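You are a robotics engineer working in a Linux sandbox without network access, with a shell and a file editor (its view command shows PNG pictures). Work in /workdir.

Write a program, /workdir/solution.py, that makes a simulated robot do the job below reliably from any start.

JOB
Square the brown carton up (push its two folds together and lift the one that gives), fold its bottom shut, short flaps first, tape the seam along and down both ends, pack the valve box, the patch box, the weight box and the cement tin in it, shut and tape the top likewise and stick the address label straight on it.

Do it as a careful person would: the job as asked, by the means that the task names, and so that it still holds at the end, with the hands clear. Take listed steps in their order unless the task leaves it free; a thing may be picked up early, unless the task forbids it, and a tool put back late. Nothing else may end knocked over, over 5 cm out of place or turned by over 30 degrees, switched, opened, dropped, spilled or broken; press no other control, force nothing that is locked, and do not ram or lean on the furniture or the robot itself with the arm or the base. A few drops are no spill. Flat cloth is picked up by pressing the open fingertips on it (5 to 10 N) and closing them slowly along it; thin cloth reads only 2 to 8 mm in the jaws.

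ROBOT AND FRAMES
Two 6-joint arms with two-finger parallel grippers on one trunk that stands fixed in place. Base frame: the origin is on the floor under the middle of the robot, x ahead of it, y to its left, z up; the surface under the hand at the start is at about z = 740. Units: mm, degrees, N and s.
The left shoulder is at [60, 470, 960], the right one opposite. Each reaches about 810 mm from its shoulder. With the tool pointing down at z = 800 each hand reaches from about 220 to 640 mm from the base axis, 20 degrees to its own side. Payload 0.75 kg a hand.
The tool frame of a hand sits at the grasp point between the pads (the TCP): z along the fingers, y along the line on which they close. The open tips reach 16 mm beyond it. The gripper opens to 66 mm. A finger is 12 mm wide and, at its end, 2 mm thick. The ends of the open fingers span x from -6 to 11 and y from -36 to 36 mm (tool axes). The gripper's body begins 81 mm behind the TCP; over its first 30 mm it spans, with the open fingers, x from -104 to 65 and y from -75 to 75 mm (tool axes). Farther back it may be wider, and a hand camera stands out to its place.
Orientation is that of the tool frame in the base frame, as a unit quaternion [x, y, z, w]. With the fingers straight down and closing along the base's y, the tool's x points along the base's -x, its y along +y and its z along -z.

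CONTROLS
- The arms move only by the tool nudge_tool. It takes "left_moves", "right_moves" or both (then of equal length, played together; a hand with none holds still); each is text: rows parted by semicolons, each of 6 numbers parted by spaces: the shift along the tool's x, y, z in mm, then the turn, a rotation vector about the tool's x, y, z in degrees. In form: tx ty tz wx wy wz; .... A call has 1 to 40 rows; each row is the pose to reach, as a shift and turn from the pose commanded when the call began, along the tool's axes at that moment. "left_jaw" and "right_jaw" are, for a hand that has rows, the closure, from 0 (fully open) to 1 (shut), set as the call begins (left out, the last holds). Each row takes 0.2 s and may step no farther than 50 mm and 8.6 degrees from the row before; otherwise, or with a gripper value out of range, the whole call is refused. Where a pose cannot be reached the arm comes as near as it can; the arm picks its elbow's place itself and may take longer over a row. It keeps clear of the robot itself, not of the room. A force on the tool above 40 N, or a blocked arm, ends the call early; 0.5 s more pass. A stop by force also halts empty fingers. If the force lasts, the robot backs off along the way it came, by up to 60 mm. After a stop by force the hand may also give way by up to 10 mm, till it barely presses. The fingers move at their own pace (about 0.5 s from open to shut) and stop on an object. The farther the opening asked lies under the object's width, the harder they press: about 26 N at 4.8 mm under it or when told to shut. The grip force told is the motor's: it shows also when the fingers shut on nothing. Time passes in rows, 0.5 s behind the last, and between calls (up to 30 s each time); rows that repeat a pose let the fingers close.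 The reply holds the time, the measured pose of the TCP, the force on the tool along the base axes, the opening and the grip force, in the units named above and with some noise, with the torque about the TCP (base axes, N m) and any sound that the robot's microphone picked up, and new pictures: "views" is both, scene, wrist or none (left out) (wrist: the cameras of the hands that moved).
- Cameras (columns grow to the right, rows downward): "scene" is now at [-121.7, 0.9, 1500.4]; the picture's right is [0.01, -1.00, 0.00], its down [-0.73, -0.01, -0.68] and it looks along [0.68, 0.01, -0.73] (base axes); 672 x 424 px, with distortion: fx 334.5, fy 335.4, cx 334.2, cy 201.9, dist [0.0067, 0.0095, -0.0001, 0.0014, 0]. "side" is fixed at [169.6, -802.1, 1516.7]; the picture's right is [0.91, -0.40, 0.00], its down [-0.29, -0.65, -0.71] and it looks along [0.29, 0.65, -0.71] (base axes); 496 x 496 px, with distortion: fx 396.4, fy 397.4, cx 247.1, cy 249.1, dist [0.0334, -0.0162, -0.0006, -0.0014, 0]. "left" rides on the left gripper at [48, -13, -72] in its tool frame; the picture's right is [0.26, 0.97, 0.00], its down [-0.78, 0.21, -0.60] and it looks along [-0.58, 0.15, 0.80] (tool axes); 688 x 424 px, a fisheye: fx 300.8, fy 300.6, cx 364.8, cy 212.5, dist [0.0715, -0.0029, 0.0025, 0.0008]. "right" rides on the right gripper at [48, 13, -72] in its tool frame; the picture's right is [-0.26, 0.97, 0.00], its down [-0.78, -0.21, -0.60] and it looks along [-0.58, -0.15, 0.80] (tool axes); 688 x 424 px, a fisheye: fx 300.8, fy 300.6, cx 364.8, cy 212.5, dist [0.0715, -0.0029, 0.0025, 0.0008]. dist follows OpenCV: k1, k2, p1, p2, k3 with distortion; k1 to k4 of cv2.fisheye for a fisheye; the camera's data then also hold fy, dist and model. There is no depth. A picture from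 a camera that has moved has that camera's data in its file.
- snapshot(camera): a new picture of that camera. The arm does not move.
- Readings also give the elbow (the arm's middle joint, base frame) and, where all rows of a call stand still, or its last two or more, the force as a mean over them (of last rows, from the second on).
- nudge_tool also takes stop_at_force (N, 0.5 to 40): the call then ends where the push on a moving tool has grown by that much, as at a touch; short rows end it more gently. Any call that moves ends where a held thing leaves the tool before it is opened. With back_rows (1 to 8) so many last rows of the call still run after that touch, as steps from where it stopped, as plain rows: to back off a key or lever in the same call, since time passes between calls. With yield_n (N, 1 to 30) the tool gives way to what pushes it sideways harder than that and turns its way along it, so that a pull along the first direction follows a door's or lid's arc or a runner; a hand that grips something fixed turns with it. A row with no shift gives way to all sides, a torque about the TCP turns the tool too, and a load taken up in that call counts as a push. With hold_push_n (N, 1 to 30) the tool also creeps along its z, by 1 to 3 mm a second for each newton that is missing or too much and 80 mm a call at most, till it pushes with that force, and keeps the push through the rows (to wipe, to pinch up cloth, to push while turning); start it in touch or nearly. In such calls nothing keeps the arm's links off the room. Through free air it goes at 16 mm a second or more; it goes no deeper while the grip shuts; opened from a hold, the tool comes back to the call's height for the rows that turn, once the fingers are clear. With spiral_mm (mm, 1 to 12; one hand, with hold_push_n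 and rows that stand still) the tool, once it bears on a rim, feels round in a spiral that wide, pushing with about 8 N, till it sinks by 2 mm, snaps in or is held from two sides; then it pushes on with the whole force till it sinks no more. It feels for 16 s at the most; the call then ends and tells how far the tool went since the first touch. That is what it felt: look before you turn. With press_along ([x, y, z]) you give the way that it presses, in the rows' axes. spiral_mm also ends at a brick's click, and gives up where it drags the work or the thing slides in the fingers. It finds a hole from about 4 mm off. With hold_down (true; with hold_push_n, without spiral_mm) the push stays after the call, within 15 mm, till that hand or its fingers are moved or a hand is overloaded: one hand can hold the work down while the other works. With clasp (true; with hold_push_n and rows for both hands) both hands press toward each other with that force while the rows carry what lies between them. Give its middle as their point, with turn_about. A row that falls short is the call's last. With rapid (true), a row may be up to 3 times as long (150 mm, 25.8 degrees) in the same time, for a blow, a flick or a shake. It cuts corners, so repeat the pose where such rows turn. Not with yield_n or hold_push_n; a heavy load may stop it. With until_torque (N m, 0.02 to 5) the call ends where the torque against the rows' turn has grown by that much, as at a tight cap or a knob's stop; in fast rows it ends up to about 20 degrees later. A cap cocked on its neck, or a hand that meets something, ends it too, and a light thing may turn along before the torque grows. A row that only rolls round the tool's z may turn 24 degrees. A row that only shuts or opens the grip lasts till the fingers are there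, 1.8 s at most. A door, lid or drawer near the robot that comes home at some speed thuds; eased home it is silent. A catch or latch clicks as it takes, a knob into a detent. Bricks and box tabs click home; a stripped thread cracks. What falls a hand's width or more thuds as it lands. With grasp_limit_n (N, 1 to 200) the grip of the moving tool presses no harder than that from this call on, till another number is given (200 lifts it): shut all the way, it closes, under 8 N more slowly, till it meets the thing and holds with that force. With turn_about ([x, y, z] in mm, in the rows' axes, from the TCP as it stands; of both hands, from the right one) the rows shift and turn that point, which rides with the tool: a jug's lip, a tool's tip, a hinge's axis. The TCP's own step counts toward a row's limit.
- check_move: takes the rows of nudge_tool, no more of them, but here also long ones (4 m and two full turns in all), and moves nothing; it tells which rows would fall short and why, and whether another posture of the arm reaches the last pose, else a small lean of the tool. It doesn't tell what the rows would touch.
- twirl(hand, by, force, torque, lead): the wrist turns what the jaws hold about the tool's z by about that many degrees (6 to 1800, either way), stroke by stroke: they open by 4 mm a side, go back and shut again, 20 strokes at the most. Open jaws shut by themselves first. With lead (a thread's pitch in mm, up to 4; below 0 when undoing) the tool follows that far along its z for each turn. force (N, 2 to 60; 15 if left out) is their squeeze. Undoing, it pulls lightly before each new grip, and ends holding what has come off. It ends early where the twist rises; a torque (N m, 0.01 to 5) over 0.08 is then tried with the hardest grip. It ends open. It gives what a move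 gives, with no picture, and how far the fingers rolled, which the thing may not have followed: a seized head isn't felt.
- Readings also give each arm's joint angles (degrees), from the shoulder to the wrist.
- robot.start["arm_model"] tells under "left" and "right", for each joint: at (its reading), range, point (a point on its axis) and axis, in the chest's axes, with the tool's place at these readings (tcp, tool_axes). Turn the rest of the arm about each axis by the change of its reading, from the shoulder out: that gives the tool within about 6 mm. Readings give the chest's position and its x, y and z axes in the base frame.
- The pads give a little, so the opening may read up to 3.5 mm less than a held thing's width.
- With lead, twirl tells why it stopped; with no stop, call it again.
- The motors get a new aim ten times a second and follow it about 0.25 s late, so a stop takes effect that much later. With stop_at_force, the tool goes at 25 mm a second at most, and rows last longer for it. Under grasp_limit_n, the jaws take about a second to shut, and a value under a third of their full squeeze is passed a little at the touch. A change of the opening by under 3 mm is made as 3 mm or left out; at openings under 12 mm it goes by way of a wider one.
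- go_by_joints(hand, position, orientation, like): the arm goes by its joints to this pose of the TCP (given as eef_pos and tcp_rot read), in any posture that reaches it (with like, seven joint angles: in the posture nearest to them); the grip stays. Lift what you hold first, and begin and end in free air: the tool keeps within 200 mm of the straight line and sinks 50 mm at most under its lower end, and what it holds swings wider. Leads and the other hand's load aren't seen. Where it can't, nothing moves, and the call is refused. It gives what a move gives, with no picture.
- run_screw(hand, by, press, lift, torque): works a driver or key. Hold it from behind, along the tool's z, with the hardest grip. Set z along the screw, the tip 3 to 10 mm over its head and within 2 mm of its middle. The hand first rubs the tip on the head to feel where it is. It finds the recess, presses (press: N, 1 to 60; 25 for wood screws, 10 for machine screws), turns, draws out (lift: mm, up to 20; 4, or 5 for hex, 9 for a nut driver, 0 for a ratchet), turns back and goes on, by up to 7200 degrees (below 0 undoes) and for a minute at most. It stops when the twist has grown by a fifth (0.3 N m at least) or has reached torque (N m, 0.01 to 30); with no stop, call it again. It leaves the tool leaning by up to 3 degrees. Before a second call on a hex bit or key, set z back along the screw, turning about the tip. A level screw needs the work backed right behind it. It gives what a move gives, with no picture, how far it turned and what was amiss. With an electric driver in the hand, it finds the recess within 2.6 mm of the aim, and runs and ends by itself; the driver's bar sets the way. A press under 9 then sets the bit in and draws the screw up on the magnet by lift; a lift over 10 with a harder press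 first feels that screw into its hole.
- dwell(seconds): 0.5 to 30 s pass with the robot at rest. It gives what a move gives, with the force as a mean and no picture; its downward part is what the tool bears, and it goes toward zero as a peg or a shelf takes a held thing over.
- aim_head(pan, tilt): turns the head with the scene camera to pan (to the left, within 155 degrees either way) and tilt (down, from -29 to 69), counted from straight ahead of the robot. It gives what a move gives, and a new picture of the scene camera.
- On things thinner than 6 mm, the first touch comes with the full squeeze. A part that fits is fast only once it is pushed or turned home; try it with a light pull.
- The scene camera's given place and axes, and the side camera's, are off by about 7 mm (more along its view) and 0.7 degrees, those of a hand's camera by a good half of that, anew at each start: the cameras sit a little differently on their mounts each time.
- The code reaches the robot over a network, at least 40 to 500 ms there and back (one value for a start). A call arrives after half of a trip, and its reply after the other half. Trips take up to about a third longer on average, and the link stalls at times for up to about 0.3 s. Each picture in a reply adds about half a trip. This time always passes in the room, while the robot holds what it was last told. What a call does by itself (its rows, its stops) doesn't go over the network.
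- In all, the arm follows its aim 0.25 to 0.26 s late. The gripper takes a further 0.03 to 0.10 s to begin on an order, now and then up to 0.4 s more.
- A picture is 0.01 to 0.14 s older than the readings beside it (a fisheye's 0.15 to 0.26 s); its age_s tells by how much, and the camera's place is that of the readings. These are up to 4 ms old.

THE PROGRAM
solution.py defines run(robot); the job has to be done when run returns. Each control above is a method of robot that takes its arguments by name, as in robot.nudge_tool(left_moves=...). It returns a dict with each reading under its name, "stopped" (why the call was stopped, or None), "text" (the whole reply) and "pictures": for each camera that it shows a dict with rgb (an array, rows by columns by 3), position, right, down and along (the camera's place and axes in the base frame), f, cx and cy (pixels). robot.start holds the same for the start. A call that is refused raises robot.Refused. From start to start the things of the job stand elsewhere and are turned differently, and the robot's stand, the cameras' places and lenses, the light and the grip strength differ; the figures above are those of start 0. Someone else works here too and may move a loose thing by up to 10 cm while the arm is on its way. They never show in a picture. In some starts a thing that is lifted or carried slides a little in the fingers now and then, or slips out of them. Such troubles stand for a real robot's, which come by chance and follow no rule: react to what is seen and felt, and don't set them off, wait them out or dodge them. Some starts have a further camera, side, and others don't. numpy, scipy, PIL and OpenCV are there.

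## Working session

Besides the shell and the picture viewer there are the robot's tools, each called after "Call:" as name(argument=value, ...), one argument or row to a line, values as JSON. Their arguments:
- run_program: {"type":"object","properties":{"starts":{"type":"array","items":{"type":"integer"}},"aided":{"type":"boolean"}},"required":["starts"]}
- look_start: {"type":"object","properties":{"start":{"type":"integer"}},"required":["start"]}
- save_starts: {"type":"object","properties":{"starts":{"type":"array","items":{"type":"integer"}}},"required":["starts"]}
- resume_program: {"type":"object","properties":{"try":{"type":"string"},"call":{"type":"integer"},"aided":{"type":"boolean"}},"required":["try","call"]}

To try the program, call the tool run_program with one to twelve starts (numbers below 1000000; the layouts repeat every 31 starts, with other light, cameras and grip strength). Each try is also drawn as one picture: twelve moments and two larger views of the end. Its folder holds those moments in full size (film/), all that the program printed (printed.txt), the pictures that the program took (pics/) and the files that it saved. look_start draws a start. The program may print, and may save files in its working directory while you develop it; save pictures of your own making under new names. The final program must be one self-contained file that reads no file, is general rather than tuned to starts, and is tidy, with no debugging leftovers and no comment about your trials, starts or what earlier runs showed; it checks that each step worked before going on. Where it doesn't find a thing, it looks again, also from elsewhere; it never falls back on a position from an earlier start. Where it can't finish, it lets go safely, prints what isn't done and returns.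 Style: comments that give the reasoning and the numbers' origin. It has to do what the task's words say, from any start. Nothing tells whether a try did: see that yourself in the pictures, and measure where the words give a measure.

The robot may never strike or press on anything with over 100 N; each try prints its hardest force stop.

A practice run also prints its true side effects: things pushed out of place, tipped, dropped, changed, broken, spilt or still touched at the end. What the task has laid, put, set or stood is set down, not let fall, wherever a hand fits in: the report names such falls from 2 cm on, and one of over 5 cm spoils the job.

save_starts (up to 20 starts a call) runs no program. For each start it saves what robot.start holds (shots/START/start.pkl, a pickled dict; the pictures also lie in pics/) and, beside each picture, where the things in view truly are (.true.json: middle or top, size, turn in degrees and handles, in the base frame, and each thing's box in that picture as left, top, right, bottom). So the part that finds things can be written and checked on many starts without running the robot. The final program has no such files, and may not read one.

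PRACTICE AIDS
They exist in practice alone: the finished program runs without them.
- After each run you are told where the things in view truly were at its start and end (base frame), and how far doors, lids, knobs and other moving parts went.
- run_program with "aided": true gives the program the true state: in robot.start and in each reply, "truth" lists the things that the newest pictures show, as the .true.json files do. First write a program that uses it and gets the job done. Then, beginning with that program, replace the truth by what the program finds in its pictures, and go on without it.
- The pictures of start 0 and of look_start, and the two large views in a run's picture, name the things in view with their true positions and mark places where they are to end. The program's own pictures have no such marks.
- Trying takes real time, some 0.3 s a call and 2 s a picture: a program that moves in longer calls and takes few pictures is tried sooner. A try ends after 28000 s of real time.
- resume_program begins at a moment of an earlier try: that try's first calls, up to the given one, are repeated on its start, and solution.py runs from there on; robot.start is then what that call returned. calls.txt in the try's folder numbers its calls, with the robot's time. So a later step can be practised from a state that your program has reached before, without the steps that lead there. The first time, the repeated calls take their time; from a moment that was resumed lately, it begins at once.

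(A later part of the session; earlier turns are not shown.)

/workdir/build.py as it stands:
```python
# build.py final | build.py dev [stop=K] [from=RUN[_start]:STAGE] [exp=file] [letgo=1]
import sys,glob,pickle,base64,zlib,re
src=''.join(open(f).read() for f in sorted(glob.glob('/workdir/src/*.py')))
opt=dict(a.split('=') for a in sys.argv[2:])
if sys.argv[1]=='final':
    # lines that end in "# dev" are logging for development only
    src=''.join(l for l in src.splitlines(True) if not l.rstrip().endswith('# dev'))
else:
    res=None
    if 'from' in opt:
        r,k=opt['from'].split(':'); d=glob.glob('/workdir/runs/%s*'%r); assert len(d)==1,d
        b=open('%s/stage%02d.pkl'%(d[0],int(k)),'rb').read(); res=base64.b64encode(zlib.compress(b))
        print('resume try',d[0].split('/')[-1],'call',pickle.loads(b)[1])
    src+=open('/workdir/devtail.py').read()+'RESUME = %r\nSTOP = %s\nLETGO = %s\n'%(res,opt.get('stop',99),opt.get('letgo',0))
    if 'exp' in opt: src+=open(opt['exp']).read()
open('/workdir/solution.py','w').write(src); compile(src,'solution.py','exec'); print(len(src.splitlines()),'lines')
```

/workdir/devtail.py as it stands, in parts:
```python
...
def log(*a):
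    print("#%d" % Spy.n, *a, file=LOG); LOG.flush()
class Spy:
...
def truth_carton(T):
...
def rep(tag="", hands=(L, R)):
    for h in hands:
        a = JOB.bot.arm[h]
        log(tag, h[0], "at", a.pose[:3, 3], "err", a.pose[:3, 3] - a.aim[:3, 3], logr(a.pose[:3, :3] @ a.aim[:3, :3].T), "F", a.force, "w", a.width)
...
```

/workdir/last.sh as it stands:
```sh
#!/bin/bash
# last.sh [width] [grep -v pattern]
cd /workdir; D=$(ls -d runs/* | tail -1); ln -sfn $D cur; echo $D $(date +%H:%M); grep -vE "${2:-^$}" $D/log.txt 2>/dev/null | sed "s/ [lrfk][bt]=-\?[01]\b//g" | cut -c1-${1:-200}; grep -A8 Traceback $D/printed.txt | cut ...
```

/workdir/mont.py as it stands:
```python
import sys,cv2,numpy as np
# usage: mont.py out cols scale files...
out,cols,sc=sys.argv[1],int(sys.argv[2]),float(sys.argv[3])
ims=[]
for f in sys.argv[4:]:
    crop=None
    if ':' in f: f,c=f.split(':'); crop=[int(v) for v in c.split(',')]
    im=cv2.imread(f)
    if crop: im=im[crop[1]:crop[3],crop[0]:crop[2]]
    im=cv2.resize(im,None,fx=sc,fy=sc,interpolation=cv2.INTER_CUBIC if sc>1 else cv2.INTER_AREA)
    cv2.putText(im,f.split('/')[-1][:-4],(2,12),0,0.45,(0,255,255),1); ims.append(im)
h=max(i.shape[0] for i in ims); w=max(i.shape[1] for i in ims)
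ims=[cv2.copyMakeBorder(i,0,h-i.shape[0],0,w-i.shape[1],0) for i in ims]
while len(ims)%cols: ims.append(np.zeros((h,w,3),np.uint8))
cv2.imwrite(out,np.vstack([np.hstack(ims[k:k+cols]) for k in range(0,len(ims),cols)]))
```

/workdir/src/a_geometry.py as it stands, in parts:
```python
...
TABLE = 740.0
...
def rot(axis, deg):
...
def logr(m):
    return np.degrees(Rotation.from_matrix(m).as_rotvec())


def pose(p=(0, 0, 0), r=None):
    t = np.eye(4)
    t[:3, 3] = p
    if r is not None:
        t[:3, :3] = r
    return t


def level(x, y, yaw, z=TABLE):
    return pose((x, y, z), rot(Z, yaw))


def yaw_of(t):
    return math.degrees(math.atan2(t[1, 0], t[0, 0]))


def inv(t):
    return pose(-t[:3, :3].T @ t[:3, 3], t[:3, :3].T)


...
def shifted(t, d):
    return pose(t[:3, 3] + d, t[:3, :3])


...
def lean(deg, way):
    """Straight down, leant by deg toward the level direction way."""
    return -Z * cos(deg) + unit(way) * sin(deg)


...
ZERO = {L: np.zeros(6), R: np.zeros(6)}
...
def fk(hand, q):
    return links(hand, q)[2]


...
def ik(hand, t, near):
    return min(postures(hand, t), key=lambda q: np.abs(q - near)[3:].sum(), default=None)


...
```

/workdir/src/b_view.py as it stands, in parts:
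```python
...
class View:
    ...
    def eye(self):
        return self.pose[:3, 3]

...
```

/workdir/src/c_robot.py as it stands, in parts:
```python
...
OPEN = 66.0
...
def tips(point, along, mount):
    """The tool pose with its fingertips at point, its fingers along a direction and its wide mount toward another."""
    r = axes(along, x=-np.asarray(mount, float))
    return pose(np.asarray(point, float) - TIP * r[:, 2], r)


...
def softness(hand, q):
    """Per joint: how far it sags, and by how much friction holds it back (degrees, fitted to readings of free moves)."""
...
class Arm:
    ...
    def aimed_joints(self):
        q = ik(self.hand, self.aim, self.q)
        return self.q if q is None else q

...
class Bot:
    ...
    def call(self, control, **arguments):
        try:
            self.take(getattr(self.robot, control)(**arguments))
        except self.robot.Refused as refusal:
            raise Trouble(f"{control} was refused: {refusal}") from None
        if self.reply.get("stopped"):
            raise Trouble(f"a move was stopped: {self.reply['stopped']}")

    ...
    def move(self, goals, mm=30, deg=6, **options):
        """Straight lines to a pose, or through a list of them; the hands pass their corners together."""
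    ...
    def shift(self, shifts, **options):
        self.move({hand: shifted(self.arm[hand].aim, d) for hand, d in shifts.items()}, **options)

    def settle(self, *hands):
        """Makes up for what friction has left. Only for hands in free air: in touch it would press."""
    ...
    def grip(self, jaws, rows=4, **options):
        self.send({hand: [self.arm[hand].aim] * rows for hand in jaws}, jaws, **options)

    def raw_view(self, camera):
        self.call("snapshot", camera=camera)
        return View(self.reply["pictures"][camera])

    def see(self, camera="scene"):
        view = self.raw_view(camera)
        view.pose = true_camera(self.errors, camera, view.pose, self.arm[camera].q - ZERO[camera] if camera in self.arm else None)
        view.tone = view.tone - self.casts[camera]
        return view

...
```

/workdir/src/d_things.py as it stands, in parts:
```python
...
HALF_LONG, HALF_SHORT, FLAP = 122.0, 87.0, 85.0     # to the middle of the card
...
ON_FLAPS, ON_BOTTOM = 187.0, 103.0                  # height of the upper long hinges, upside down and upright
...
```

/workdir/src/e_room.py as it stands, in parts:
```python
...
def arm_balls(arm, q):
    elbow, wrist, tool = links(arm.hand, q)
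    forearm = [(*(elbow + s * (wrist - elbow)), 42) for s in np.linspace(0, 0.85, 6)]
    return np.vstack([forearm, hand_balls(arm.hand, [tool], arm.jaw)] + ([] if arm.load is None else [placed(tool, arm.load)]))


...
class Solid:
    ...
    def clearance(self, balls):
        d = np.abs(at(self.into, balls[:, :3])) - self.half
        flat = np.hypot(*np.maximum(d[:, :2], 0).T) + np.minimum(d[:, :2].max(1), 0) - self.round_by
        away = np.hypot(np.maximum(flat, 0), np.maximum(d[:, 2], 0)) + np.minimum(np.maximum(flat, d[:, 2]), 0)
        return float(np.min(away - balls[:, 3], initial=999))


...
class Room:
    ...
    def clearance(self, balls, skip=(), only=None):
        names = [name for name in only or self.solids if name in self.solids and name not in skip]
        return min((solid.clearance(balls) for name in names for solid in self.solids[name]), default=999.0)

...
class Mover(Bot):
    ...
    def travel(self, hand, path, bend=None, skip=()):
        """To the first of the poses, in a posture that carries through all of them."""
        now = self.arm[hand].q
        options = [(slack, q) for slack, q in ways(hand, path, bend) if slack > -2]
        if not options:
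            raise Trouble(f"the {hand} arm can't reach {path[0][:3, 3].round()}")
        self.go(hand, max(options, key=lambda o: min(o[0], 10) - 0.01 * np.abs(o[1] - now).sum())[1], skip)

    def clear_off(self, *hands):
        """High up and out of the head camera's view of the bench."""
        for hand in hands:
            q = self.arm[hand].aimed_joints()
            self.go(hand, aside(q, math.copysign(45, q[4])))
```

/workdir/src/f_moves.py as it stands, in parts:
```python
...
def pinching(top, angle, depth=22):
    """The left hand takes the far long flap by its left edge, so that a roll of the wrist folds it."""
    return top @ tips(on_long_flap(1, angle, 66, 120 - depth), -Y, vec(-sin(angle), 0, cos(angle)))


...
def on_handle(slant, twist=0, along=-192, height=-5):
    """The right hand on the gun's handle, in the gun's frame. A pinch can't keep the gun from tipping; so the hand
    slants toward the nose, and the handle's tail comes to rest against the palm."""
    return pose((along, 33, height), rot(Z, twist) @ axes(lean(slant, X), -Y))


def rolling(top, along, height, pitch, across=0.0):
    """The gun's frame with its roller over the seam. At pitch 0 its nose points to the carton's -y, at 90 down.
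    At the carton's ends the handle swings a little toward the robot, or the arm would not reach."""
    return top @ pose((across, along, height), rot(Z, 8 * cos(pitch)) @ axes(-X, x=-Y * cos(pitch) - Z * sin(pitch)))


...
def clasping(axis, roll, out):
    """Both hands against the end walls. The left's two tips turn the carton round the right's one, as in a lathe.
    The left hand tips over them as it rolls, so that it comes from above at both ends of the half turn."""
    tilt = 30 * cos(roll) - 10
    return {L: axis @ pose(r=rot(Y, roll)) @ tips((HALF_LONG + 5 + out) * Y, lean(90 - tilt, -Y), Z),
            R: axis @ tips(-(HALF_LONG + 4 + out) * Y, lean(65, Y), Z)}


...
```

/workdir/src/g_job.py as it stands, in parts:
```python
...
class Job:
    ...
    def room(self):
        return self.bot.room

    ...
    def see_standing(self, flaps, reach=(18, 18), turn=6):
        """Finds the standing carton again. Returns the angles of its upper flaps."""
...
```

```bash
cd /workdir && ./last.sh 190 | sed -n '1p;/done 6/,$p' | grep -v "nudge_tool  heard"; python3 mont.py v/a.png 3 0.75 $(ls cur/s2*_scene.png | tail -5) $(ls cur/film/* | tail -1)
```

```text
runs/081_start0 05:23
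#208 === done 6 fold_long cpu 1 t None
#210 standing [ 369.7 -173.5   40.7   -1.1   92.4   85.5   88.9   87.5] 0.61 K [ 364.5 -171.5  876.2] yaw 40.8 l_z 0.00 h_z -1.00 th 88 lb=90 rb=90 fb=90 kb=90
#213 gun right [ 613.6 -663.2  769. ] 6
#222 held [  50.4   -0.9 -195.3   -8.2] 0.84 w 21.8 roller [-163.7 -505.8 -115.9]
#222 === done 7 take_gun cpu 1 t None
#226 held [  50.6   -1.3 -195.2   -8.7] 0.76 w 21.8 roller [  -3.4 -201.8   11.8]
#227 [-146.  -26.  153.] lag [-2.9  0.3 -6.1] 21.8
#230 held [  50.6   -1.1 -194.9   -9. ] 0.74 w 21.8 roller [  -1.4 -146.1  -27.4]
#232 [-135.  -26.  153.] lag [-0.7 -2.  -4.4] 21.8
#233 [-132.5  -26.   153. ] lag [-1.5 -4.6 -3.3] 22.0 rip
#234 [-135.   -6.  153.] lag [-0.8 -1.7 -4.3] 21.8
#235 [-132.5   -6.   153. ] lag [-1.3 -3.5 -4.1] 21.8 rip
#236 [-113.   35.   90.] lag [ 0.3 -1.3 -6.8] 21.8
#239 held [  50.9   -2.  -195.9   -9.1] 0.83 w 21.8 roller [   2.4 -117.3   34.3]
#240 [-113.   14.   90.] lag [-0.3  0.9 -1.4] 21.8
#241 [-113.   12.   90.] lag [-0.8  1.2  1.2] 21.8
#242 [-113.   10.   90.] lag [-0.7  1.   1.6] 21.8
#243 [-113.    8.   90.] lag [-0.6  0.8  2. ] 21.8
#244 [-113.    6.   90.] lag [-0.8  1.1  4.1] 21.8
#245 [-113.    4.   90.] lag [-1.9  0.5  6.9] 21.8 rip
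#246 [-35.   0.  90.] lag [-1.4 -2.2 10. ] 21.8 rip rip
#251 [110.   0.  90.] lag [-0.8  3.8  3.5] 22.0 rip rip rip rip
#252 [146.  20.  55.] lag [-2.3  0.3 -4.4] 22.0
#253 [146.  -6.  12.] lag [-1.3  2.3 -5.5] 22.0
#256 held [  49.5   -0.3 -196.    -8.6] 0.83 w 22.0 roller [ -3.6 146.2 -12.6]
#258 [135.  -6.  12.] lag [ 1.8  0.5 -6.6] 22.0
#259 [132.5  -6.   12. ] lag [ 0.9  1.1 -5.6] 22.0 rip
#260 [135. -26.  12.] lag [ 1.3 -0.9 -2.7] 22.0
#261 [132.5 -26.   12. ] lag [ 0.4  0.4 -7.2] 22.0
#262 [130. -26.  12.] lag [-0.8  2.5 -6.9] 22.0 rip
#263 taped K [ 364.5 -171.1  876.2] yaw 40.8 l_z 0.00 h_z -1.00 th 88 lb=90 rb=90 fb=90 kb=90
#264 [160. 110.  70.] lag [-0.7  2.2 -4.6] 22.0 snap
#268 tape K [ 364.5 -171.1  876. ] yaw 40.8 l_z 0.00 h_z -1.00 th 88 rb=90 fb=90 kb=90
#269 === done 8 lay_tape cpu 3 t None
#271 held [  51.1   -0.7 -195.8   -9.1] 0.74 w 22.0 roller [  -3.4 -203.5  115.2]
#275 laid r at [ 416.1 -650.4  766.2] err [ 0.6 -1.1  6.3] [-0.2 -0.8  0. ] F [-1.4  0.5 15.5] w 22.0
#279 gun scene [ 607.7 -661.6  769. ] 6
#279 gun moved [6.1 0.9]
#279 === done 9 put_gun_back cpu 1 t None
#282 standing [ 370.6 -174.1   40.7   -3.5   78.6   86.4   88.6   79.2] 0.49 K [ 364.5 -171.2  876.1] yaw 40.8 l_z -0.00 h_z -1.00 th 88 lb=90 rb=90 fb=90 kb=90
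#291 clasped K [ 367.1 -175.   876.2] yaw 41.8 l_z -0.00 h_z -1.00 th 88 lb=90 rb=90 fb=90 kb=90
#291  l at [278.4 -73.8 853.2] err [ -8.6   3.  -10.1] [ 0.7  1.  -0.2] F [-12.2  23.4   6.9] w 66.0
#291  r at [ 462.3 -284.1  860. ] err [  7.3 -11.8   0.3] [-0.7 -1.  -1.3] F [25.1 -7.4 -5.9] w 0.0
#293 carried K [ 364.8 -170.5  876.2] yaw 42.3 l_z -0.00 h_z -1.00 th 88 lb=90 rb=90 fb=90 kb=90
#293  l at [281.5 -50.2 950.9] err [-1.6 -0.5 -0.7] [-0.3  0.3 -0. ] F [ 0.9 -1.3  4.2] w 66.0
#293  r at [ 440.2 -256.8  950.4] err [ 0.2 -1.1 -1.3] [-0.4 -0.1  0.1] F [15.8  1.6 -4.2] w 0.0
#295 carried K [ 364.8 -170.5  876.2] yaw 42.3 l_z -0.00 h_z -1.00 th 88 lb=90 rb=90 fb=90 kb=90
#295  l at [285.2  -8.7 944.2] err [-1.1  1.  -0.8] [0.4 0.1 0.1] F [  2.2 -11.6  -9.1] w 66.0
#295  r at [ 420.6 -233.5  952.1] err [-0.1  0.3  0.3] [-0.4 -0.1 -0.2] F [14.4  1.8 -4.1] w 0.0
#297 carried K [ 364.8 -170.6  876.2] yaw 42.3 l_z -0.00 h_z -1.00 th 88 lb=90 rb=90 fb=90 kb=90
#297  l at [292.8  28.1 945.5] err [-1.3  0.6 -2.2] [ 0.5 -0.  -0.2] F [  3.8  -7.1 -10.1] w 66.0
#297  r at [ 401.  -210.6  951.9] err [0.3 0.3 0.1] [-0.4 -0.3 -0.1] F [13.7  1.7 -3.6] w 0.0
#298 nudge_tool stopped in row 18 (right hand): the force on the tool passed its limit at 40 N (the readings are from after the stop); the commanded pose is now the measured on 
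#298 FAILED 10 turn_over Trouble('a move was stopped: stopped in row 18 (right hand): the force on the tool passed its limit at 40 N (the readings are from after the stop); the commanded pos
```

View /workdir/v/a.png

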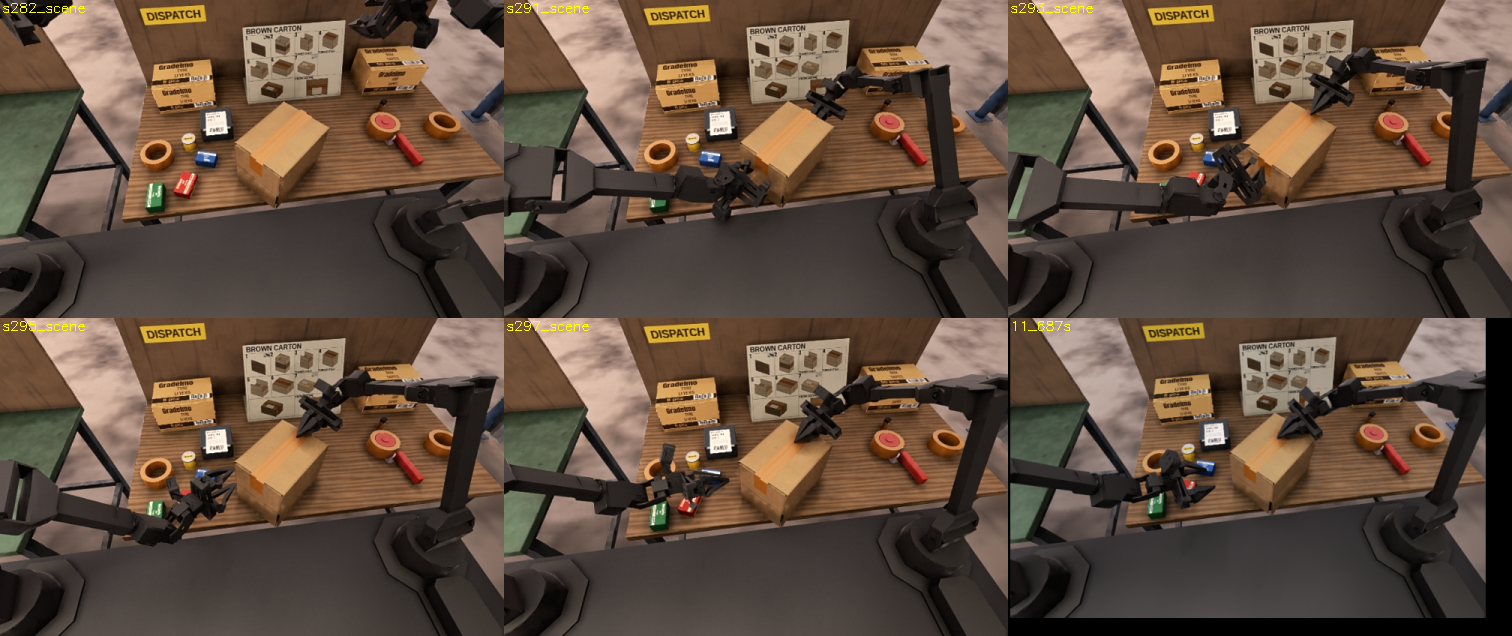

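```bash
cd /workdir
cat > x4.py <<'E'

def experiment(J):
    bot = J.bot; bot.clear_off(L, R); J.see_standing((90,) * 4)
    axis = level(*J.top[:2, 3], yaw_of(J.top), TABLE + 118)
    def P(tl, tr, out, up=0):
        a = shifted(axis, up * Z)
        return {L: a @ tips((HALF_LONG + 5 + out) * Y, lean(90 - tl, -Y), Z), R: a @ tips(-(HALF_LONG + 4 + out) * Y, lean(90 - tr, Y), Z)}
    def st(tag):
        bot.see(); K = truth_carton(Spy.T)[0]
        log(tag, "K", K[:3, 3], "tilt %.2f %.2f" % (K[2, 0], K[2, 1]), *[(h[0], axis[:3, :3].T @ (bot.arm[h].pose - bot.arm[h].aim)[:3, 3]) for h in (L, R)])
    bot.grip({L: OPEN, R: 0}, 1)
    for h in (L, R): bot.travel(h, [shifted(P(10, 10, 20)[h], 70 * Z), P(10, 10, 20)[h], P(10, 10, -10)[h]])
    for tl, tr, out in ((8, 8, -10), (22, 22, -10), (8, 22, -10), (22, 8, -10), (22, 22, -18)):
        bot.move(P(tl, tr, 15), mm=20); bot.settle(L, R)
        bot.move(P(tl, tr, out), mm=6, rest=1); st((tl, tr, out))
        bot.move(P(tl, tr, out, 25), mm=5, rest=2); st("up")
        bot.move(P(tl, tr, out, -2), mm=5, rest=1); bot.move(P(tl, tr, 15), mm=8)
E
python3 build.py dev from=081:10 stop=10 exp=x4.py
```

```text
resume try 081_start0 call 279
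1977 lines
```

Call:
resume_program(
  try="081_start0",
  call=279,
  aided=true,
)

```text
start 0: the program ran to its end; ended at 712 s after 48 calls; force stops 0; side effects: none; picture: runs/082_start0/film.png
truly, at the start (base frame, mm): brown carton middle [440.0, -215.0, 742.0], turned -90.0 degrees; valve box middle [290.0, -31.0, 761.0], turned -102.0 degrees; brown carton inside top [395.0, -215.0, 828.0], turned -90.0 degrees; patch box middle [338.0, 147.0, 756.0], turned -21.0 degrees; weight box middle [435.0, 77.0, 757.0], turned 72.0 degrees; cement tin middle [445.0, 0.0, 766.0], turned -90.0 degrees; address label middle [555.0, 30.0, 815.0], turned -90.0 degrees; brown carton back wall middle [440.0, -385.0, 752.0], turned to 178.0 degrees (shut 90.0, open 0.0); brown carton back top flap middle [534.0, -385.0, 752.0], turned to 0.0 degrees (shut 90.0, open 0.0); brown carton right wall middle [440.0, -420.0, 745.0], turned to 2.0 degrees (shut 90.0, open 0.0); brown carton right top flap middle [530.0, -420.0, 745.0], turned to -0.0 degrees (shut 90.0, open 0.0); brown carton back bottom flap middle [346.0, -385.0, 752.0], turned to 0.0 degrees (shut 90.0, open 0.0); brown carton front top flap middle [534.0, -215.0, 742.0], turned to 0.0 degrees (shut 90.0, open 0.0); brown carton right bottom flap middle [350.0, -420.0, 745.0], turned to -0.0 degrees (shut 90.0, open 0.0); brown carton left wall middle [440.0, -180.0, 749.0], turned to 2.0 degrees (shut 90.0, open 0.0); brown carton left top flap middle [530.0, -180.0, 749.0], turned to 0.0 degrees (shut 90.0, open 0.0)
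truly, at the end (base frame, mm): brown carton middle [294.0, -230.0, 876.0], turned -45.0 degrees; valve box middle [301.0, 241.0, 761.0], turned -179.0 degrees; brown carton inside top [356.0, -169.0, 921.0], turned -45.0 degrees; patch box middle [338.0, 147.0, 756.0], turned -21.0 degrees; weight box middle [435.0, 77.0, 757.0], turned 72.0 degrees; cement tin middle [512.0, 136.0, 766.0], turned -90.0 degrees; address label middle [555.0, 30.0, 815.0], turned -90.0 degrees; brown carton right wall middle [443.0, -257.0, 876.0], turned to 88.3 degrees (shut 90.0, open 0.0); brown carton right top flap middle [443.0, -257.0, 787.0], turned to -0.1 degrees (shut 90.0, open 0.0); brown carton left wall middle [272.0, -84.0, 876.0], turned to 88.3 degrees (shut 90.0, open 0.0); brown carton right bottom flap middle [413.0, -226.0, 923.0], turned to 89.9 degrees (shut 90.0, open 0.0); brown carton left top flap middle [272.0, -84.0, 787.0], turned to 0.0 degrees (shut 90.0, open 0.0); brown carton left bottom flap middle [301.0, -115.0, 923.0], turned to 89.9 degrees (shut 90.0, open 0.0); brown carton back bottom flap middle [390.0, -142.0, 927.0], turned to 90.2 degrees (shut 90.0, open 0.0); brown carton front bottom flap middle [325.0, -200.0, 927.0], turned to 90.2 degrees (shut 90.0, open 0.0); brown carton back wall middle [421.0, -111.0, 876.0], turned to 91.7 degrees (shut 90.0, open 0.0)
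truly, parts that move: brown carton back wall turns from 90 (shut) to 0 (open) degrees: 178 at the start, 45 to 178 on the way, 91.7 at the end; brown carton back top flap turns from 90 (shut) to 0 (open) degrees: 0 at the start, -0.1 to 2.7 on the way, 0.1 at the end; brown carton right wall turns from 90 (shut) to 0 (open) degrees: 2 at the start, 2 to 135 on the way, 88.3 at the end; brown carton right top flap turns from 90 (shut) to 0 (open) degrees: -0 at the start, -0.1 to -0 on the way, -0.1 at the end; brown carton back bottom flap turns from 90 (shut) to 0 (open) degrees: 0 at the start, -0.5 to 90.3 on the way, 90.2 at the end; brown carton front top flap turns from 90 (shut) to 0 (open) degrees: 0 at the start, -0.7 to 1.8 on the way, 1.1 at the end; brown carton right bottom flap turns from 90 (shut) to 0 (open) degrees: -0 at the start, -0 to 119.5 on the way, 89.9 at the end; brown carton left wall turns from 90 (shut) to 0 (open) degrees: 2 at the start, 2 to 135 on the way, 88.3 at the end
```

```bash
cd /workdir && ./last.sh 190 | sed 's/array//g'
```

```text
runs/082_start0 05:36
#282 standing [ 370.5 -174.2   40.8   -3.3   79.    86.3   88.2   77.8] 0.50 K [ 364.5 -171.2  876.1] yaw 40.8 l_z -0.00 h_z -1.00 th 88 lb=90 rb=90 fb=90 kb=90
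#290 nudge_tool  left hand out of reach, approached as far as the arm can: row 1 (row 1: the arm would meet the robot's body; short by 5.0 mm and 0.0 degrees)
#291 (8, 8, -10) K [ 364.5 -171.2  876.2] tilt -0.00 -0.00 ('l', ([ 1.6, 23.6,  0.3])) ('r', ([  0.9, -18. ,  -2.7]))
#293 up K [ 364.5 -171.2  876.2] tilt -0.00 -0.00 ('l', ([ 2.9, 24.6, -0.2])) ('r', ([ -0.2, -16.9,  -1.1]))
#295 nudge_tool  left hand out of reach, approached as far as the arm can: row 1 (row 1: the arm would meet the robot's body; short by 15.0 mm and 1.0 degrees)
#299 (22, 22, -10) K [ 366.3 -175.5  876.2] tilt -0.00 0.00 ('l', ([-3.6,  1.9, -2.3])) ('r', ([ -1.8, -11.9,  -1. ]))
#301 up K [ 367.  -176.1  876.2] tilt -0.00 -0.00 ('l', ([-3.8,  1.3, -4.8])) ('r', ([ -4.4, -13.3,  -1.6]))
#304 nudge_tool  left hand out of reach, approached as far as the arm can: row 1 (row 1: the arm would meet the robot's body; short by 9.0 mm and 1.0 degrees)
#305 nudge_tool  left hand out of reach, approached as far as the arm can: row 1 (row 1: the arm would meet the robot's body; short by 10.0 mm and 5.0 degrees)
#307 (8, 22, -10) K [ 367.8 -176.   876.2] tilt -0.00 0.00 ('l', ([  0.4,  -0.8, -11.8])) ('r', ([ -1.9, -13.6,   0.3]))
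#309 up K [ 369.2 -178.6  890.7] tilt -0.14 0.01 ('l', ([  0.8,  -8.4, -36.9])) ('r', ([ -4.3, -18.1,   4.5]))
#315 (22, 8, -10) K [ 369.7 -183.1  879.1] tilt -0.03 0.01 ('l', ([  8.3,  -9.3, -20.1])) ('r', ([ -3.4, -20.3,   7.5]))
#317 up K [ 374.7 -186.5  890.3] tilt -0.13 0.00 ('l', ([  1.4, -18.3, -30.7])) ('r', ([ -3.5, -26.1,   6.7]))
#322 nudge_tool  left hand out of reach, approached as far as the arm can: row 4 (row 4: the arm would meet the robot's body; short by 9.0 mm and 2.0 degrees)
#323 (22, 22, -18) K [ 358.5 -171.7  876.2] tilt -0.00 -0.00 ('l', ([-98.7,  93.8,   0.2])) ('r', ([ -1. , -12.4,  -1.1]))
#325 up K [ 357.5 -170.7  876.2] tilt -0.00 -0.00 ('l', ([-77.3,  54.6,  -4.9])) ('r', ([ -2.3, -11. ,   1.1]))
```

```bash
cd /workdir
cat > x4.py <<'E'

def probe(J, hand, t, jaw, bend, tag):
    bot = J.bot; arm = bot.arm[hand]
    bot.grip({hand: jaw}, 1)
    bot.travel(hand, [shifted(t, 230 * Z), t], bend)
    hs = list(range(70, -45, -3))
    q0 = arm.aimed_joints(); rows = []
    for h in hs:
        q = ik(hand, shifted(t, h * Z), q0); s = inv(arm.told) @ fk(hand, q - ZERO[hand] - softness(hand, q)[0])
        rows.append(" ".join(f"{v:.2f}" for v in (*s[:3, 3], *logr(s[:3, :3]))))
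    o = bot.robot.r.check_move(**{hand + "_moves": ";".join(rows)}); Spy.n += 1
    m = re.search(r"rows? (\d+)", o["text"])
    h = hs[int(m.group(1)) - 1] if m else -45
    q = ik(hand, shifted(t, h * Z), q0); b = arm_balls(arm, q)
    k = np.argmin([J.room.clearance(x[None], only=["stand"]) for x in b])
    log(tag, "first short at", h, "my clearance %.0f" % J.room.clearance(b, only=["stand"]), k, b[k], o["text"][:150 if tag == "a" else 0].replace("\n", "|"))

def experiment(J):
    bot = J.bot; H = on_handle(50, -1, -196, -9)
    top = level(378, -182, 40, TABLE + ON_BOTTOM)
    probe(J, R, rolling(top, 140, -26, 12) @ H, 22, 1, "a")
    probe(J, R, rolling(top, 140, -26, 18) @ H, 22, 1, "p18")
    probe(J, R, top @ pose((0, 140, -26), rot(Y, 10)) @ rolling(np.eye(4), 0, 0, 12) @ H, 22, 1, "roll10")
    probe(J, R, top @ pose((0, 140, -26), rot(Y, 20)) @ rolling(np.eye(4), 0, 0, 12) @ H, 22, 1, "roll20")
    bot.clear_off(R)
    for a, d, j in ((0, -45, 66), (80, 22, 0), (66, 22, 22), (66, -15, 22), (66, -45, 22)):
        probe(J, L, pinching(top, a, d), j, None, "pinch %d %d" % (a, d))
    for x, psi in ((378, 40), (340, 20)):
        axis = level(x, -182 if psi == 40 else -70, psi, TABLE + 77)
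        probe(J, L, axis @ tips((HALF_LONG + 20) * Y, lean(80, -Y), Z), 66, None, "clasp10 %d" % psi)
    axis = level(378, -182, 40, TABLE + 113)
    probe(J, L, clasping(axis, 180, 20)[L], 66, None, "flip start")
E
python3 build.py dev from=081:10 stop=10 exp=x4.py
```

```text
resume try 081_start0 call 279
1992 lines
```

Call:
resume_program(
  try="081_start0",
  call=279,
)

```text
start 0: the program ran to its end; ended at 658 s after 10 calls; force stops 0; side effects: none; picture: runs/083_start0/film.png
truly, at the start (base frame, mm): brown carton middle [440.0, -215.0, 742.0], turned -90.0 degrees; valve box middle [290.0, -31.0, 761.0], turned -102.0 degrees; brown carton inside top [395.0, -215.0, 828.0], turned -90.0 degrees; patch box middle [338.0, 147.0, 756.0], turned -21.0 degrees; weight box middle [435.0, 77.0, 757.0], turned 72.0 degrees; cement tin middle [445.0, 0.0, 766.0], turned -90.0 degrees; address label middle [555.0, 30.0, 815.0], turned -90.0 degrees; brown carton back wall middle [440.0, -385.0, 752.0], turned to 178.0 degrees (shut 90.0, open 0.0); brown carton back top flap middle [534.0, -385.0, 752.0], turned to 0.0 degrees (shut 90.0, open 0.0); brown carton right wall middle [440.0, -420.0, 745.0], turned to 2.0 degrees (shut 90.0, open 0.0); brown carton right top flap middle [530.0, -420.0, 745.0], turned to -0.0 degrees (shut 90.0, open 0.0); brown carton back bottom flap middle [346.0, -385.0, 752.0], turned to 0.0 degrees (shut 90.0, open 0.0); brown carton front top flap middle [534.0, -215.0, 742.0], turned to 0.0 degrees (shut 90.0, open 0.0); brown carton right bottom flap middle [350.0, -420.0, 745.0], turned to -0.0 degrees (shut 90.0, open 0.0); brown carton left wall middle [440.0, -180.0, 749.0], turned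 to 2.0 degrees (shut 90.0, open 0.0); brown carton left top flap middle [530.0, -180.0, 749.0], turned to 0.0 degrees (shut 90.0, open 0.0)
truly, at the end (base frame, mm): brown carton middle [297.0, -226.0, 876.0], turned -49.0 degrees; valve box middle [301.0, 241.0, 761.0], turned -179.0 degrees; brown carton inside top [363.0, -170.0, 921.0], turned -49.0 degrees; patch box middle [338.0, 147.0, 756.0], turned -21.0 degrees; weight box middle [435.0, 77.0, 757.0], turned 72.0 degrees; cement tin middle [512.0, 136.0, 766.0], turned -90.0 degrees; address label middle [555.0, 30.0, 815.0], turned -90.0 degrees; brown carton left bottom flap middle [312.0, -113.0, 923.0], turned to 90.0 degrees (shut 90.0, open 0.0); brown carton left wall middle [285.0, -79.0, 876.0], turned to 88.3 degrees (shut 90.0, open 0.0); brown carton front bottom flap middle [330.0, -198.0, 927.0], turned to 90.2 degrees (shut 90.0, open 0.0); brown carton back bottom flap middle [399.0, -145.0, 927.0], turned to 90.3 degrees (shut 90.0, open 0.0); brown carton left top flap middle [285.0, -79.0, 787.0], turned to 0.0 degrees (shut 90.0, open 0.0); brown carton back wall middle [432.0, -116.0, 876.0], turned to 91.7 degrees (shut 90.0, open 0.0); brown carton right bottom flap middle [417.0, -230.0, 923.0], turned to 90.0 degrees (shut 90.0, open 0.0)
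truly, parts that move: brown carton back wall turns from 90 (shut) to 0 (open) degrees: 178 at the start, 91.7 to 178 on the way, 91.7 at the end; brown carton back top flap turns from 90 (shut) to 0 (open) degrees: 0 at the start, 0 to 0 on the way, 0 at the end; brown carton right wall turns from 90 (shut) to 0 (open) degrees: 2 at the start, 2 to 88.3 on the way, 88.3 at the end; brown carton right top flap turns from 90 (shut) to 0 (open) degrees: -0 at the start, -0.1 to -0 on the way, -0.1 at the end; brown carton back bottom flap turns from 90 (shut) to 0 (open) degrees: 0 at the start, 0 to 90.3 on the way, 90.3 at the end; brown carton front top flap turns from 90 (shut) to 0 (open) degrees: 0 at the start, 0 to 0 on the way, 0 at the end; brown carton right bottom flap turns from 90 (shut) to 0 (open) degrees: -0 at the start, -0 to 90 on the way, 90 at the end; brown carton left wall turns from 90 (shut) to 0 (open) degrees: 2 at the start, 2 to 88.3 on the way, 88.3 at the end
```

```bash
cd /workdir && ./last.sh 290 | sed 's/array//g'
```

```text
runs/083_start0 05:38
#282 a first short at -17 my clearance -21 31 [ 52.   57.6 829.7  16. ] right hand would fall short: row 30, 31, 32, 33, 34, 35, 36, 37, 38, 39 (row 30: the arm would meet the robot's body; short by 6.0 mm and 0.0 degrees;
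#285 p18 first short at -41 my clearance -18 31 [ 55.9  55.4 833.1  16. ] 
#288 roll10 first short at -29 my clearance -17 31 [ 57.1  61.8 833.8  16. ] 
#289 FAILED experiment Trouble("the right arm can't reach [ 177.   73. 1121.]") [('experiment', 1984), ('probe', 1965), ('travel', 1071)]
```

```bash
cd /workdir && sed -i '/probe(J, R/d; /clear_off(R)/d' x4.py && sed -i 's/    bot.travel(hand, \[shifted(t, 230 \* Z), t\], bend)/    bot.travel(hand, [shifted(t, 230 * Z)], bend or np.sign(max(ways(hand, [t]), key=lambda o: o[0])[1][4]))/; s/k, b\[k\], o/k, b[k], q, o/' x4.py && python3 build.py dev from=081:10 stop=10 exp=x4.py
```

```text
resume try 081_start0 call 279
1987 lines
```

Call:
resume_program(
  try="081_start0",
  call=279,
)

```text
start 0: the program ran to its end; ended at 682 s after 28 calls; force stops 0; side effects: none; picture: runs/084_start0/film.png
truly, at the start (base frame, mm): brown carton middle [440.0, -215.0, 742.0], turned -90.0 degrees; valve box middle [290.0, -31.0, 761.0], turned -102.0 degrees; brown carton inside top [395.0, -215.0, 828.0], turned -90.0 degrees; patch box middle [338.0, 147.0, 756.0], turned -21.0 degrees; weight box middle [435.0, 77.0, 757.0], turned 72.0 degrees; cement tin middle [445.0, 0.0, 766.0], turned -90.0 degrees; address label middle [555.0, 30.0, 815.0], turned -90.0 degrees; brown carton back wall middle [440.0, -385.0, 752.0], turned to 178.0 degrees (shut 90.0, open 0.0); brown carton back top flap middle [534.0, -385.0, 752.0], turned to 0.0 degrees (shut 90.0, open 0.0); brown carton right wall middle [440.0, -420.0, 745.0], turned to 2.0 degrees (shut 90.0, open 0.0); brown carton right top flap middle [530.0, -420.0, 745.0], turned to -0.0 degrees (shut 90.0, open 0.0); brown carton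 back bottom flap middle [346.0, -385.0, 752.0], turned to 0.0 degrees (shut 90.0, open 0.0); brown carton front top flap middle [534.0, -215.0, 742.0], turned to 0.0 degrees (shut 90.0, open 0.0); brown carton right bottom flap middle [350.0, -420.0, 745.0], turned to -0.0 degrees (shut 90.0, open 0.0); brown carton left wall middle [440.0, -180.0, 749.0], turned to 2.0 degrees (shut 90.0, open 0.0); brown carton left top flap middle [530.0, -180.0, 749.0], turned to 0.0 degrees (shut 90.0, open 0.0)
truly, at the end (base frame, mm): brown carton middle [297.0, -226.0, 876.0], turned -49.0 degrees; valve box middle [301.0, 241.0, 761.0], turned -179.0 degrees; brown carton inside top [363.0, -170.0, 921.0], turned -49.0 degrees; patch box middle [338.0, 147.0, 756.0], turned -21.0 degrees; weight box middle [435.0, 77.0, 757.0], turned 72.0 degrees; cement tin middle [512.0, 136.0, 766.0], turned -90.0 degrees; address label middle [555.0, 30.0, 815.0], turned -90.0 degrees; brown carton left bottom flap middle [312.0, -113.0, 923.0], turned to 90.0 degrees (shut 90.0, open 0.0); brown carton left wall middle [285.0, -79.0, 876.0], turned to 88.3 degrees (shut 90.0, open 0.0); brown carton front bottom flap middle [330.0, -198.0, 927.0], turned to 90.2 degrees (shut 90.0, open 0.0); brown carton back bottom flap middle [399.0, -145.0, 927.0], turned to 90.3 degrees (shut 90.0, open 0.0); brown carton back wall middle [432.0, -116.0, 876.0], turned to 91.7 degrees (shut 90.0, open 0.0); brown carton right bottom flap middle [417.0, -230.0, 923.0], turned to 90.0 degrees (shut 90.0, open 0.0); brown carton left top flap middle [285.0, -79.0, 787.0], turned to 0.0 degrees (shut 90.0, open 0.0); brown carton right wall middle [444.0, -263.0, 876.0], turned to 88.3 degrees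 (shut 90.0, open 0.0); brown carton front top flap middle [298.0, -226.0, 783.0], turned to 1.7 degrees (shut 90.0, open 0.0)
truly, parts that move: brown carton back wall turns from 90 (shut) to 0 (open) degrees: 178 at the start, 91.7 to 178 on the way, 91.7 at the end; brown carton back top flap turns from 90 (shut) to 0 (open) degrees: 0 at the start, 0 to 0 on the way, 0 at the end; brown carton right wall turns from 90 (shut) to 0 (open) degrees: 2 at the start, 2 to 88.3 on the way, 88.3 at the end; brown carton right top flap turns from 90 (shut) to 0 (open) degrees: -0 at the start, -0.1 to -0 on the way, -0.1 at the end; brown carton back bottom flap turns from 90 (shut) to 0 (open) degrees: 0 at the start, 0 to 90.3 on the way, 90.3 at the end; brown carton front top flap turns from 90 (shut) to 0 (open) degrees: 0 at the start, 0 to 1.7 on the way, 1.7 at the end; brown carton right bottom flap turns from 90 (shut) to 0 (open) degrees: -0 at the start, -0 to 90 on the way, 90 at the end; brown carton left wall turns from 90 (shut) to 0 (open) degrees: 2 at the start, 2 to 88.3 on the way, 88.3 at the end
```

```bash
cd /workdir && ./last.sh 290 | sed 's/array//g'
```

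```text
runs/084_start0 05:39
#284 pinch 0 -45 first short at -45 my clearance 5 36 [206.2 158.1 864.   40. ] [ 65.3  40.7 121.   16.1 -72.3  -5. ] 
#287 pinch 80 22 first short at -17 my clearance -12 36 [199.4  65.  837.5  40. ] [ 71.5  51.7  99.   24.3 -62.9 -91.6] 
#290 pinch 66 22 first short at -32 my clearance -9 36 [203.1  68.  837.8  40. ] [ 70.9  51.5  99.4  23.6 -63.  -77.2] 
#293 pinch 66 -15 first short at -26 my clearance -29 36 [179.3  96.4 843.8  40. ] [ 72.8  47.6 108.5  24.7 -68.1 -75.8] 
#296 pinch 66 -45 first short at 19 my clearance 7 22 [194.7  25.8 838.1  16. ] [ 74.7  37.6 117.7  26.9 -67.7 -76.9] 
#299 clasp10 40 first short at 22 my clearance -2 27 [168.7 -26.  848.6  16. ] [ 76.7  42.8 108.6  32.7 -55.  -15.2] 
#302 clasp10 20 first short at 16 my clearance 10 27 [196.7 148.2 842.6  16. ] [ 52.5  35.9 137.1 -18.  -73.3   2.2] 
#307 flip start first short at -26 my clearance -4 34 [185.7  47.2 846.3  22. ] [ 74.1  33.7 101.  -96.3  18.4 -67.3] 
```

```bash
cd /workdir
cat > x4.py <<'E'

def experiment(J):
    bot = J.bot; bot.clear_off(L, R); J.see_standing((90,) * 4)
    axis = level(*J.top[:2, 3], yaw_of(J.top), TABLE + 128)
    def P(tl, tr, out, up=0):
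        a = shifted(axis, up * Z)
        return {L: a @ tips((HALF_LONG + 5 + out) * Y, lean(90 - tl, -Y), Z), R: a @ tips(-(HALF_LONG + 4 + out) * Y, lean(90 - tr, Y), Z)}
    def st(tag):
        bot.see(); K = truth_carton(Spy.T)[0]
        log(tag, "K", K[:3, 3], "tilt %.2f %.2f" % (K[2, 0], K[2, 1]), *[(h[0], axis[:3, :3].T @ (bot.arm[h].pose - bot.arm[h].aim)[:3, 3], axis[:3, :3].T @ bot.arm[h].force) for h in (L, R)])
    bot.grip({L: OPEN, R: 0}, 1)
    for h in (L, R): bot.travel(h, [shifted(P(25, 25, 20)[h], 70 * Z), P(25, 25, 20)[h], P(25, 25, -10)[h]])
    for tl, tr, out in ((25, 25, -10), (25, 5, -10), (12, 5, -10), (25, 25, -18)):
        bot.move(P(tl, tr, 12), mm=20); bot.settle(L, R); st("free")
        bot.move(P(tl, tr, out), mm=6, rest=1); st((tl, tr, out))
        if out == -10 and tr == 25: bot.see(L); bot.see(R); bot.call("snapshot", camera="side")
        bot.move(P(tl, tr, out, 25), mm=5, rest=2); st("up")
        bot.move(P(tl, tr, out, -2), mm=5, rest=1); bot.move(P(tl, tr, 12), mm=8)
    bot.clear_off(R); bot.shift({L: 150 * Z})
    t = tips((100, 100, 860), lean(0, X), X); bot.travel(L, [t]); bot.settle(L); rep("a", [L])
    bot.shift({L: -50 * Z}, mm=10, rest=2); rep("b", [L]); bot.shift({L: 50 * Z}, mm=10, rest=2); rep("c", [L])
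E
python3 build.py dev from=081:10 stop=10 exp=x4.py
```

```text
resume try 081_start0 call 279
1981 lines
```

Call:
resume_program(
  try="081_start0",
  call=279,
  aided=true,
)

```text
start 0: the program ran to its end; ended at 725 s after 55 calls; force stops 0; side effects: none; picture: runs/085_start0/film.png
truly, at the start (base frame, mm): brown carton middle [440.0, -215.0, 742.0], turned -90.0 degrees; valve box middle [290.0, -31.0, 761.0], turned -102.0 degrees; brown carton inside top [395.0, -215.0, 828.0], turned -90.0 degrees; patch box middle [338.0, 147.0, 756.0], turned -21.0 degrees; weight box middle [435.0, 77.0, 757.0], turned 72.0 degrees; cement tin middle [445.0, 0.0, 766.0], turned -90.0 degrees; address label middle [555.0, 30.0, 815.0], turned -90.0 degrees; brown carton back wall middle [440.0, -385.0, 752.0], turned to 178.0 degrees (shut 90.0, open 0.0); brown carton back top flap middle [534.0, -385.0, 752.0], turned to 0.0 degrees (shut 90.0, open 0.0); brown carton right wall middle [440.0, -420.0, 745.0], turned to 2.0 degrees (shut 90.0, open 0.0); brown carton right top flap middle [530.0, -420.0, 745.0], turned to -0.0 degrees (shut 90.0, open 0.0); brown carton back bottom flap middle [346.0, -385.0, 752.0], turned to 0.0 degrees (shut 90.0, open 0.0); brown carton front top flap middle [534.0, -215.0, 742.0], turned to 0.0 degrees (shut 90.0, open 0.0); brown carton right bottom flap middle [350.0, -420.0, 745.0], turned to -0.0 degrees (shut 90.0, open 0.0); brown carton left wall middle [440.0, -180.0, 749.0], turned to 2.0 degrees (shut 90.0, open 0.0); brown carton left top flap middle [530.0, -180.0, 749.0], turned to 0.0 degrees (shut 90.0, open 0.0)
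truly, at the end (base frame, mm): brown carton middle [300.0, -231.0, 876.0], turned -47.0 degrees; valve box middle [301.0, 241.0, 761.0], turned -179.0 degrees; brown carton inside top [364.0, -172.0, 921.0], turned -47.0 degrees; patch box middle [338.0, 147.0, 756.0], turned -21.0 degrees; weight box middle [435.0, 77.0, 757.0], turned 72.0 degrees; cement tin middle [512.0, 136.0, 766.0], turned -90.0 degrees; address label middle [555.0, 30.0, 815.0], turned -90.0 degrees; brown carton left wall middle [283.0, -84.0, 876.0], turned to 88.3 degrees (shut 90.0, open 0.0); brown carton left top flap middle [283.0, -84.0, 787.0], turned to 0.0 degrees (shut 90.0, open 0.0); brown carton left bottom flap middle [311.0, -117.0, 923.0], turned to 89.9 degrees (shut 90.0, open 0.0); brown carton right bottom flap middle [420.0, -231.0, 923.0], turned to 89.9 degrees (shut 90.0, open 0.0); brown carton front bottom flap middle [332.0, -202.0, 927.0], turned to 90.2 degrees (shut 90.0, open 0.0); brown carton back bottom flap middle [399.0, -146.0, 927.0], turned to 90.2 degrees (shut 90.0, open 0.0); brown carton right wall middle [448.0, -264.0, 876.0], turned to 88.3 degrees (shut 90.0, open 0.0); brown carton back wall middle [431.0, -117.0, 876.0], turned to 91.7 degrees (shut 90.0, open 0.0); brown carton front top flap middle [300.0, -231.0, 783.0], turned to 1.0 degrees (shut 90.0, open 0.0)
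truly, parts that move: brown carton back wall turns from 90 (shut) to 0 (open) degrees: 178 at the start, 91.7 to 178 on the way, 91.7 at the end; brown carton back top flap turns from 90 (shut) to 0 (open) degrees: 0 at the start, 0 to 0.5 on the way, 0.5 at the end; brown carton right wall turns from 90 (shut) to 0 (open) degrees: 2 at the start, 2 to 88.3 on the way, 88.3 at the end; brown carton right top flap turns from 90 (shut) to 0 (open) degrees: -0 at the start, -0.1 to -0 on the way, -0.1 at the end; brown carton back bottom flap turns from 90 (shut) to 0 (open) degrees: 0 at the start, 0 to 90.3 on the way, 90.2 at the end; brown carton front top flap turns from 90 (shut) to 0 (open) degrees: 0 at the start, 0 to 1.7 on the way, 1 at the end; brown carton right bottom flap turns from 90 (shut) to 0 (open) degrees: -0 at the start, -0 to 90 on the way, 89.9 at the end; brown carton left wall turns from 90 (shut) to 0 (open) degrees: 2 at the start, 2 to 88.3 on the way, 88.3 at the end
```

```bash
cd /workdir && ./last.sh 290 | sed 's/array//g'; python3 mont.py v/a.png 3 0.7 cur/s*_left.png cur/s*_right.png cur/pics/*side.png
```

```text
runs/085_start0 05:42
#282 standing [ 370.4 -174.1   40.7   -3.4   78.8   86.3   88.3   77.9] 0.49 K [ 364.5 -171.2  876.1] yaw 40.8 l_z -0.00 h_z -1.00 th 88 lb=90 rb=90 fb=90 kb=90
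#290 free K [ 364.5 -171.2  876.2] tilt -0.00 -0.00 ('l', ([ 0.1, -0.6, -0.5]), ([3.5, 8.8, 6. ])) ('r', ([ 1. ,  0.7, -0.6]), ([-13. ,  11. ,   3.1]))
#292 (25, 25, -10) K [ 366.8 -172.4  876.2] tilt 0.00 -0.00 ('l', ([-2.9,  3.9, -8.6]), ([ 6.1, 23.9,  5. ])) ('r', ([ -2.6, -10.1,  -0.6]), ([ 13.8, -21.4,  -5.3]))
#297 up K [ 366.8 -172.5  876.2] tilt 0.00 -0.00 ('l', ([-5.1,  3.6, -8.8]), ([-0. , 10.7, -9.3])) ('r', ([ -4. , -10.1,  -0.8]), ([-1.4, -9.3, -7.7]))
#302 free K [ 365.7 -170.7  876.2] tilt 0.00 -0.00 ('l', ([-0.9,  1. , -0.2]), ([ 1.6,  0.6, -9.2])) ('r', ([-0.2,  0.7,  0.9]), ([ 2.8, -2.1,  2.1]))
#304 (25, 5, -10) K [ 365.8 -173.   876.8] tilt -0.00 0.00 ('l', ([-3.8,  4.2, -3. ]), ([ 6.3, 23.6,  4.4])) ('r', ([-1.6, -8.7, -0.1]), ([ 15.1, -20.9,  -9.4]))
#306 up K [ 366.  -173.1  892.4] tilt -0.08 0.00 ('l', ([-4.2,  3.8, -7.8]), ([-1. , 12.2, -9.4])) ('r', ([-1.7, -9.6, -0.9]), ([ 13.9, -20.1,  -7.8]))
#309 nudge_tool  left hand out of reach, approached as far as the arm can: row 3 (row 3: the arm would meet the robot's body; short by 1.0 mm and 3.0 degrees)
#310 nudge_tool  left hand out of reach, approached as far as the arm can: row 1 (row 1: the arm would meet the robot's body; short by 3.0 mm and 4.0 degrees)
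#311 free K [ 366.  -173.4  876.2] tilt 0.00 0.00 ('l', ([-0.2, -0.8,  0.1]), ([-1.1, -2.5,  4.7])) ('r', ([ 0.2, -1.1, -1.2]), ([ 15. , -12.4,  -8.4]))
#313 (12, 5, -10) K [ 365.8 -176.7  876.8] tilt -0.00 0.00 ('l', ([-2.4,  0.6, -0.5]), ([ 7.4, 28.1,  9.7])) ('r', ([ -3.1, -12.4,   0.1]), ([  9.4, -21.8,  -8.9]))
#315 up K [ 364.  -175.5  892. ] tilt -0.10 0.01 ('l', ([ -0.6,   1.7, -21.4]), ([  0.5,  11.9, -10.9])) ('r', ([ -2.9, -10.1,   2.3]), ([ 13. , -20.7,  -9. ]))
#320 free K [ 365.5 -175.3  876.2] tilt -0.00 -0.00 ('l', ([ 2.2, -4.9, -3.1]), ([ -6.4, -11.5,  -7.4])) ('r', ([-1.5,  1.4, -1. ]), ([-11.1,   7.8,   2.3]))
#322 (25, 25, -18) K [ 364.3 -176.2  884.7] tilt -0.09 0.01 ('l', ([ -4.7,   6.8, -22.6]), ([ 5.5, 34.7,  5.1])) ('r', ([ -6. , -21.2,   4.6]), ([ 13.6, -30.4,  -3.7]))
#324 up K [ 367.5 -179.5  886.9] tilt -0.10 0.01 ('l', ([ -7.9,   3.3, -30.3]), ([-2.2, 20. , -9.9])) ('r', ([ -5. , -23.9,   2.9]), ([ -0.1, -18.9,  -3.6]))
#332 a l at [ 98.2  98.9 875. ] err [-1.8 -1.1 -1. ] [0.  0.1 0. ] F [-1.6  9.6  0.4] w 66.0
#333 nudge_tool  left hand out of reach, approached as far as the arm can: row 3 (row 3: the arm would meet the robot's body; short by 10.0 mm and 0.0 degrees)
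#333 b l at [ 97.9 100.6 856.2] err [-2.1  0.6 30.2] [0.2 0.3 0. ] F [-0.9 -1.2  5.7] w 66.0
#334 c l at [100.2  99.2 906.1] err [ 0.2 -0.8 30.1] [ 0.2  0.3 -0.1] F [-0.7 -0.7 -7.9] w 66.0
```

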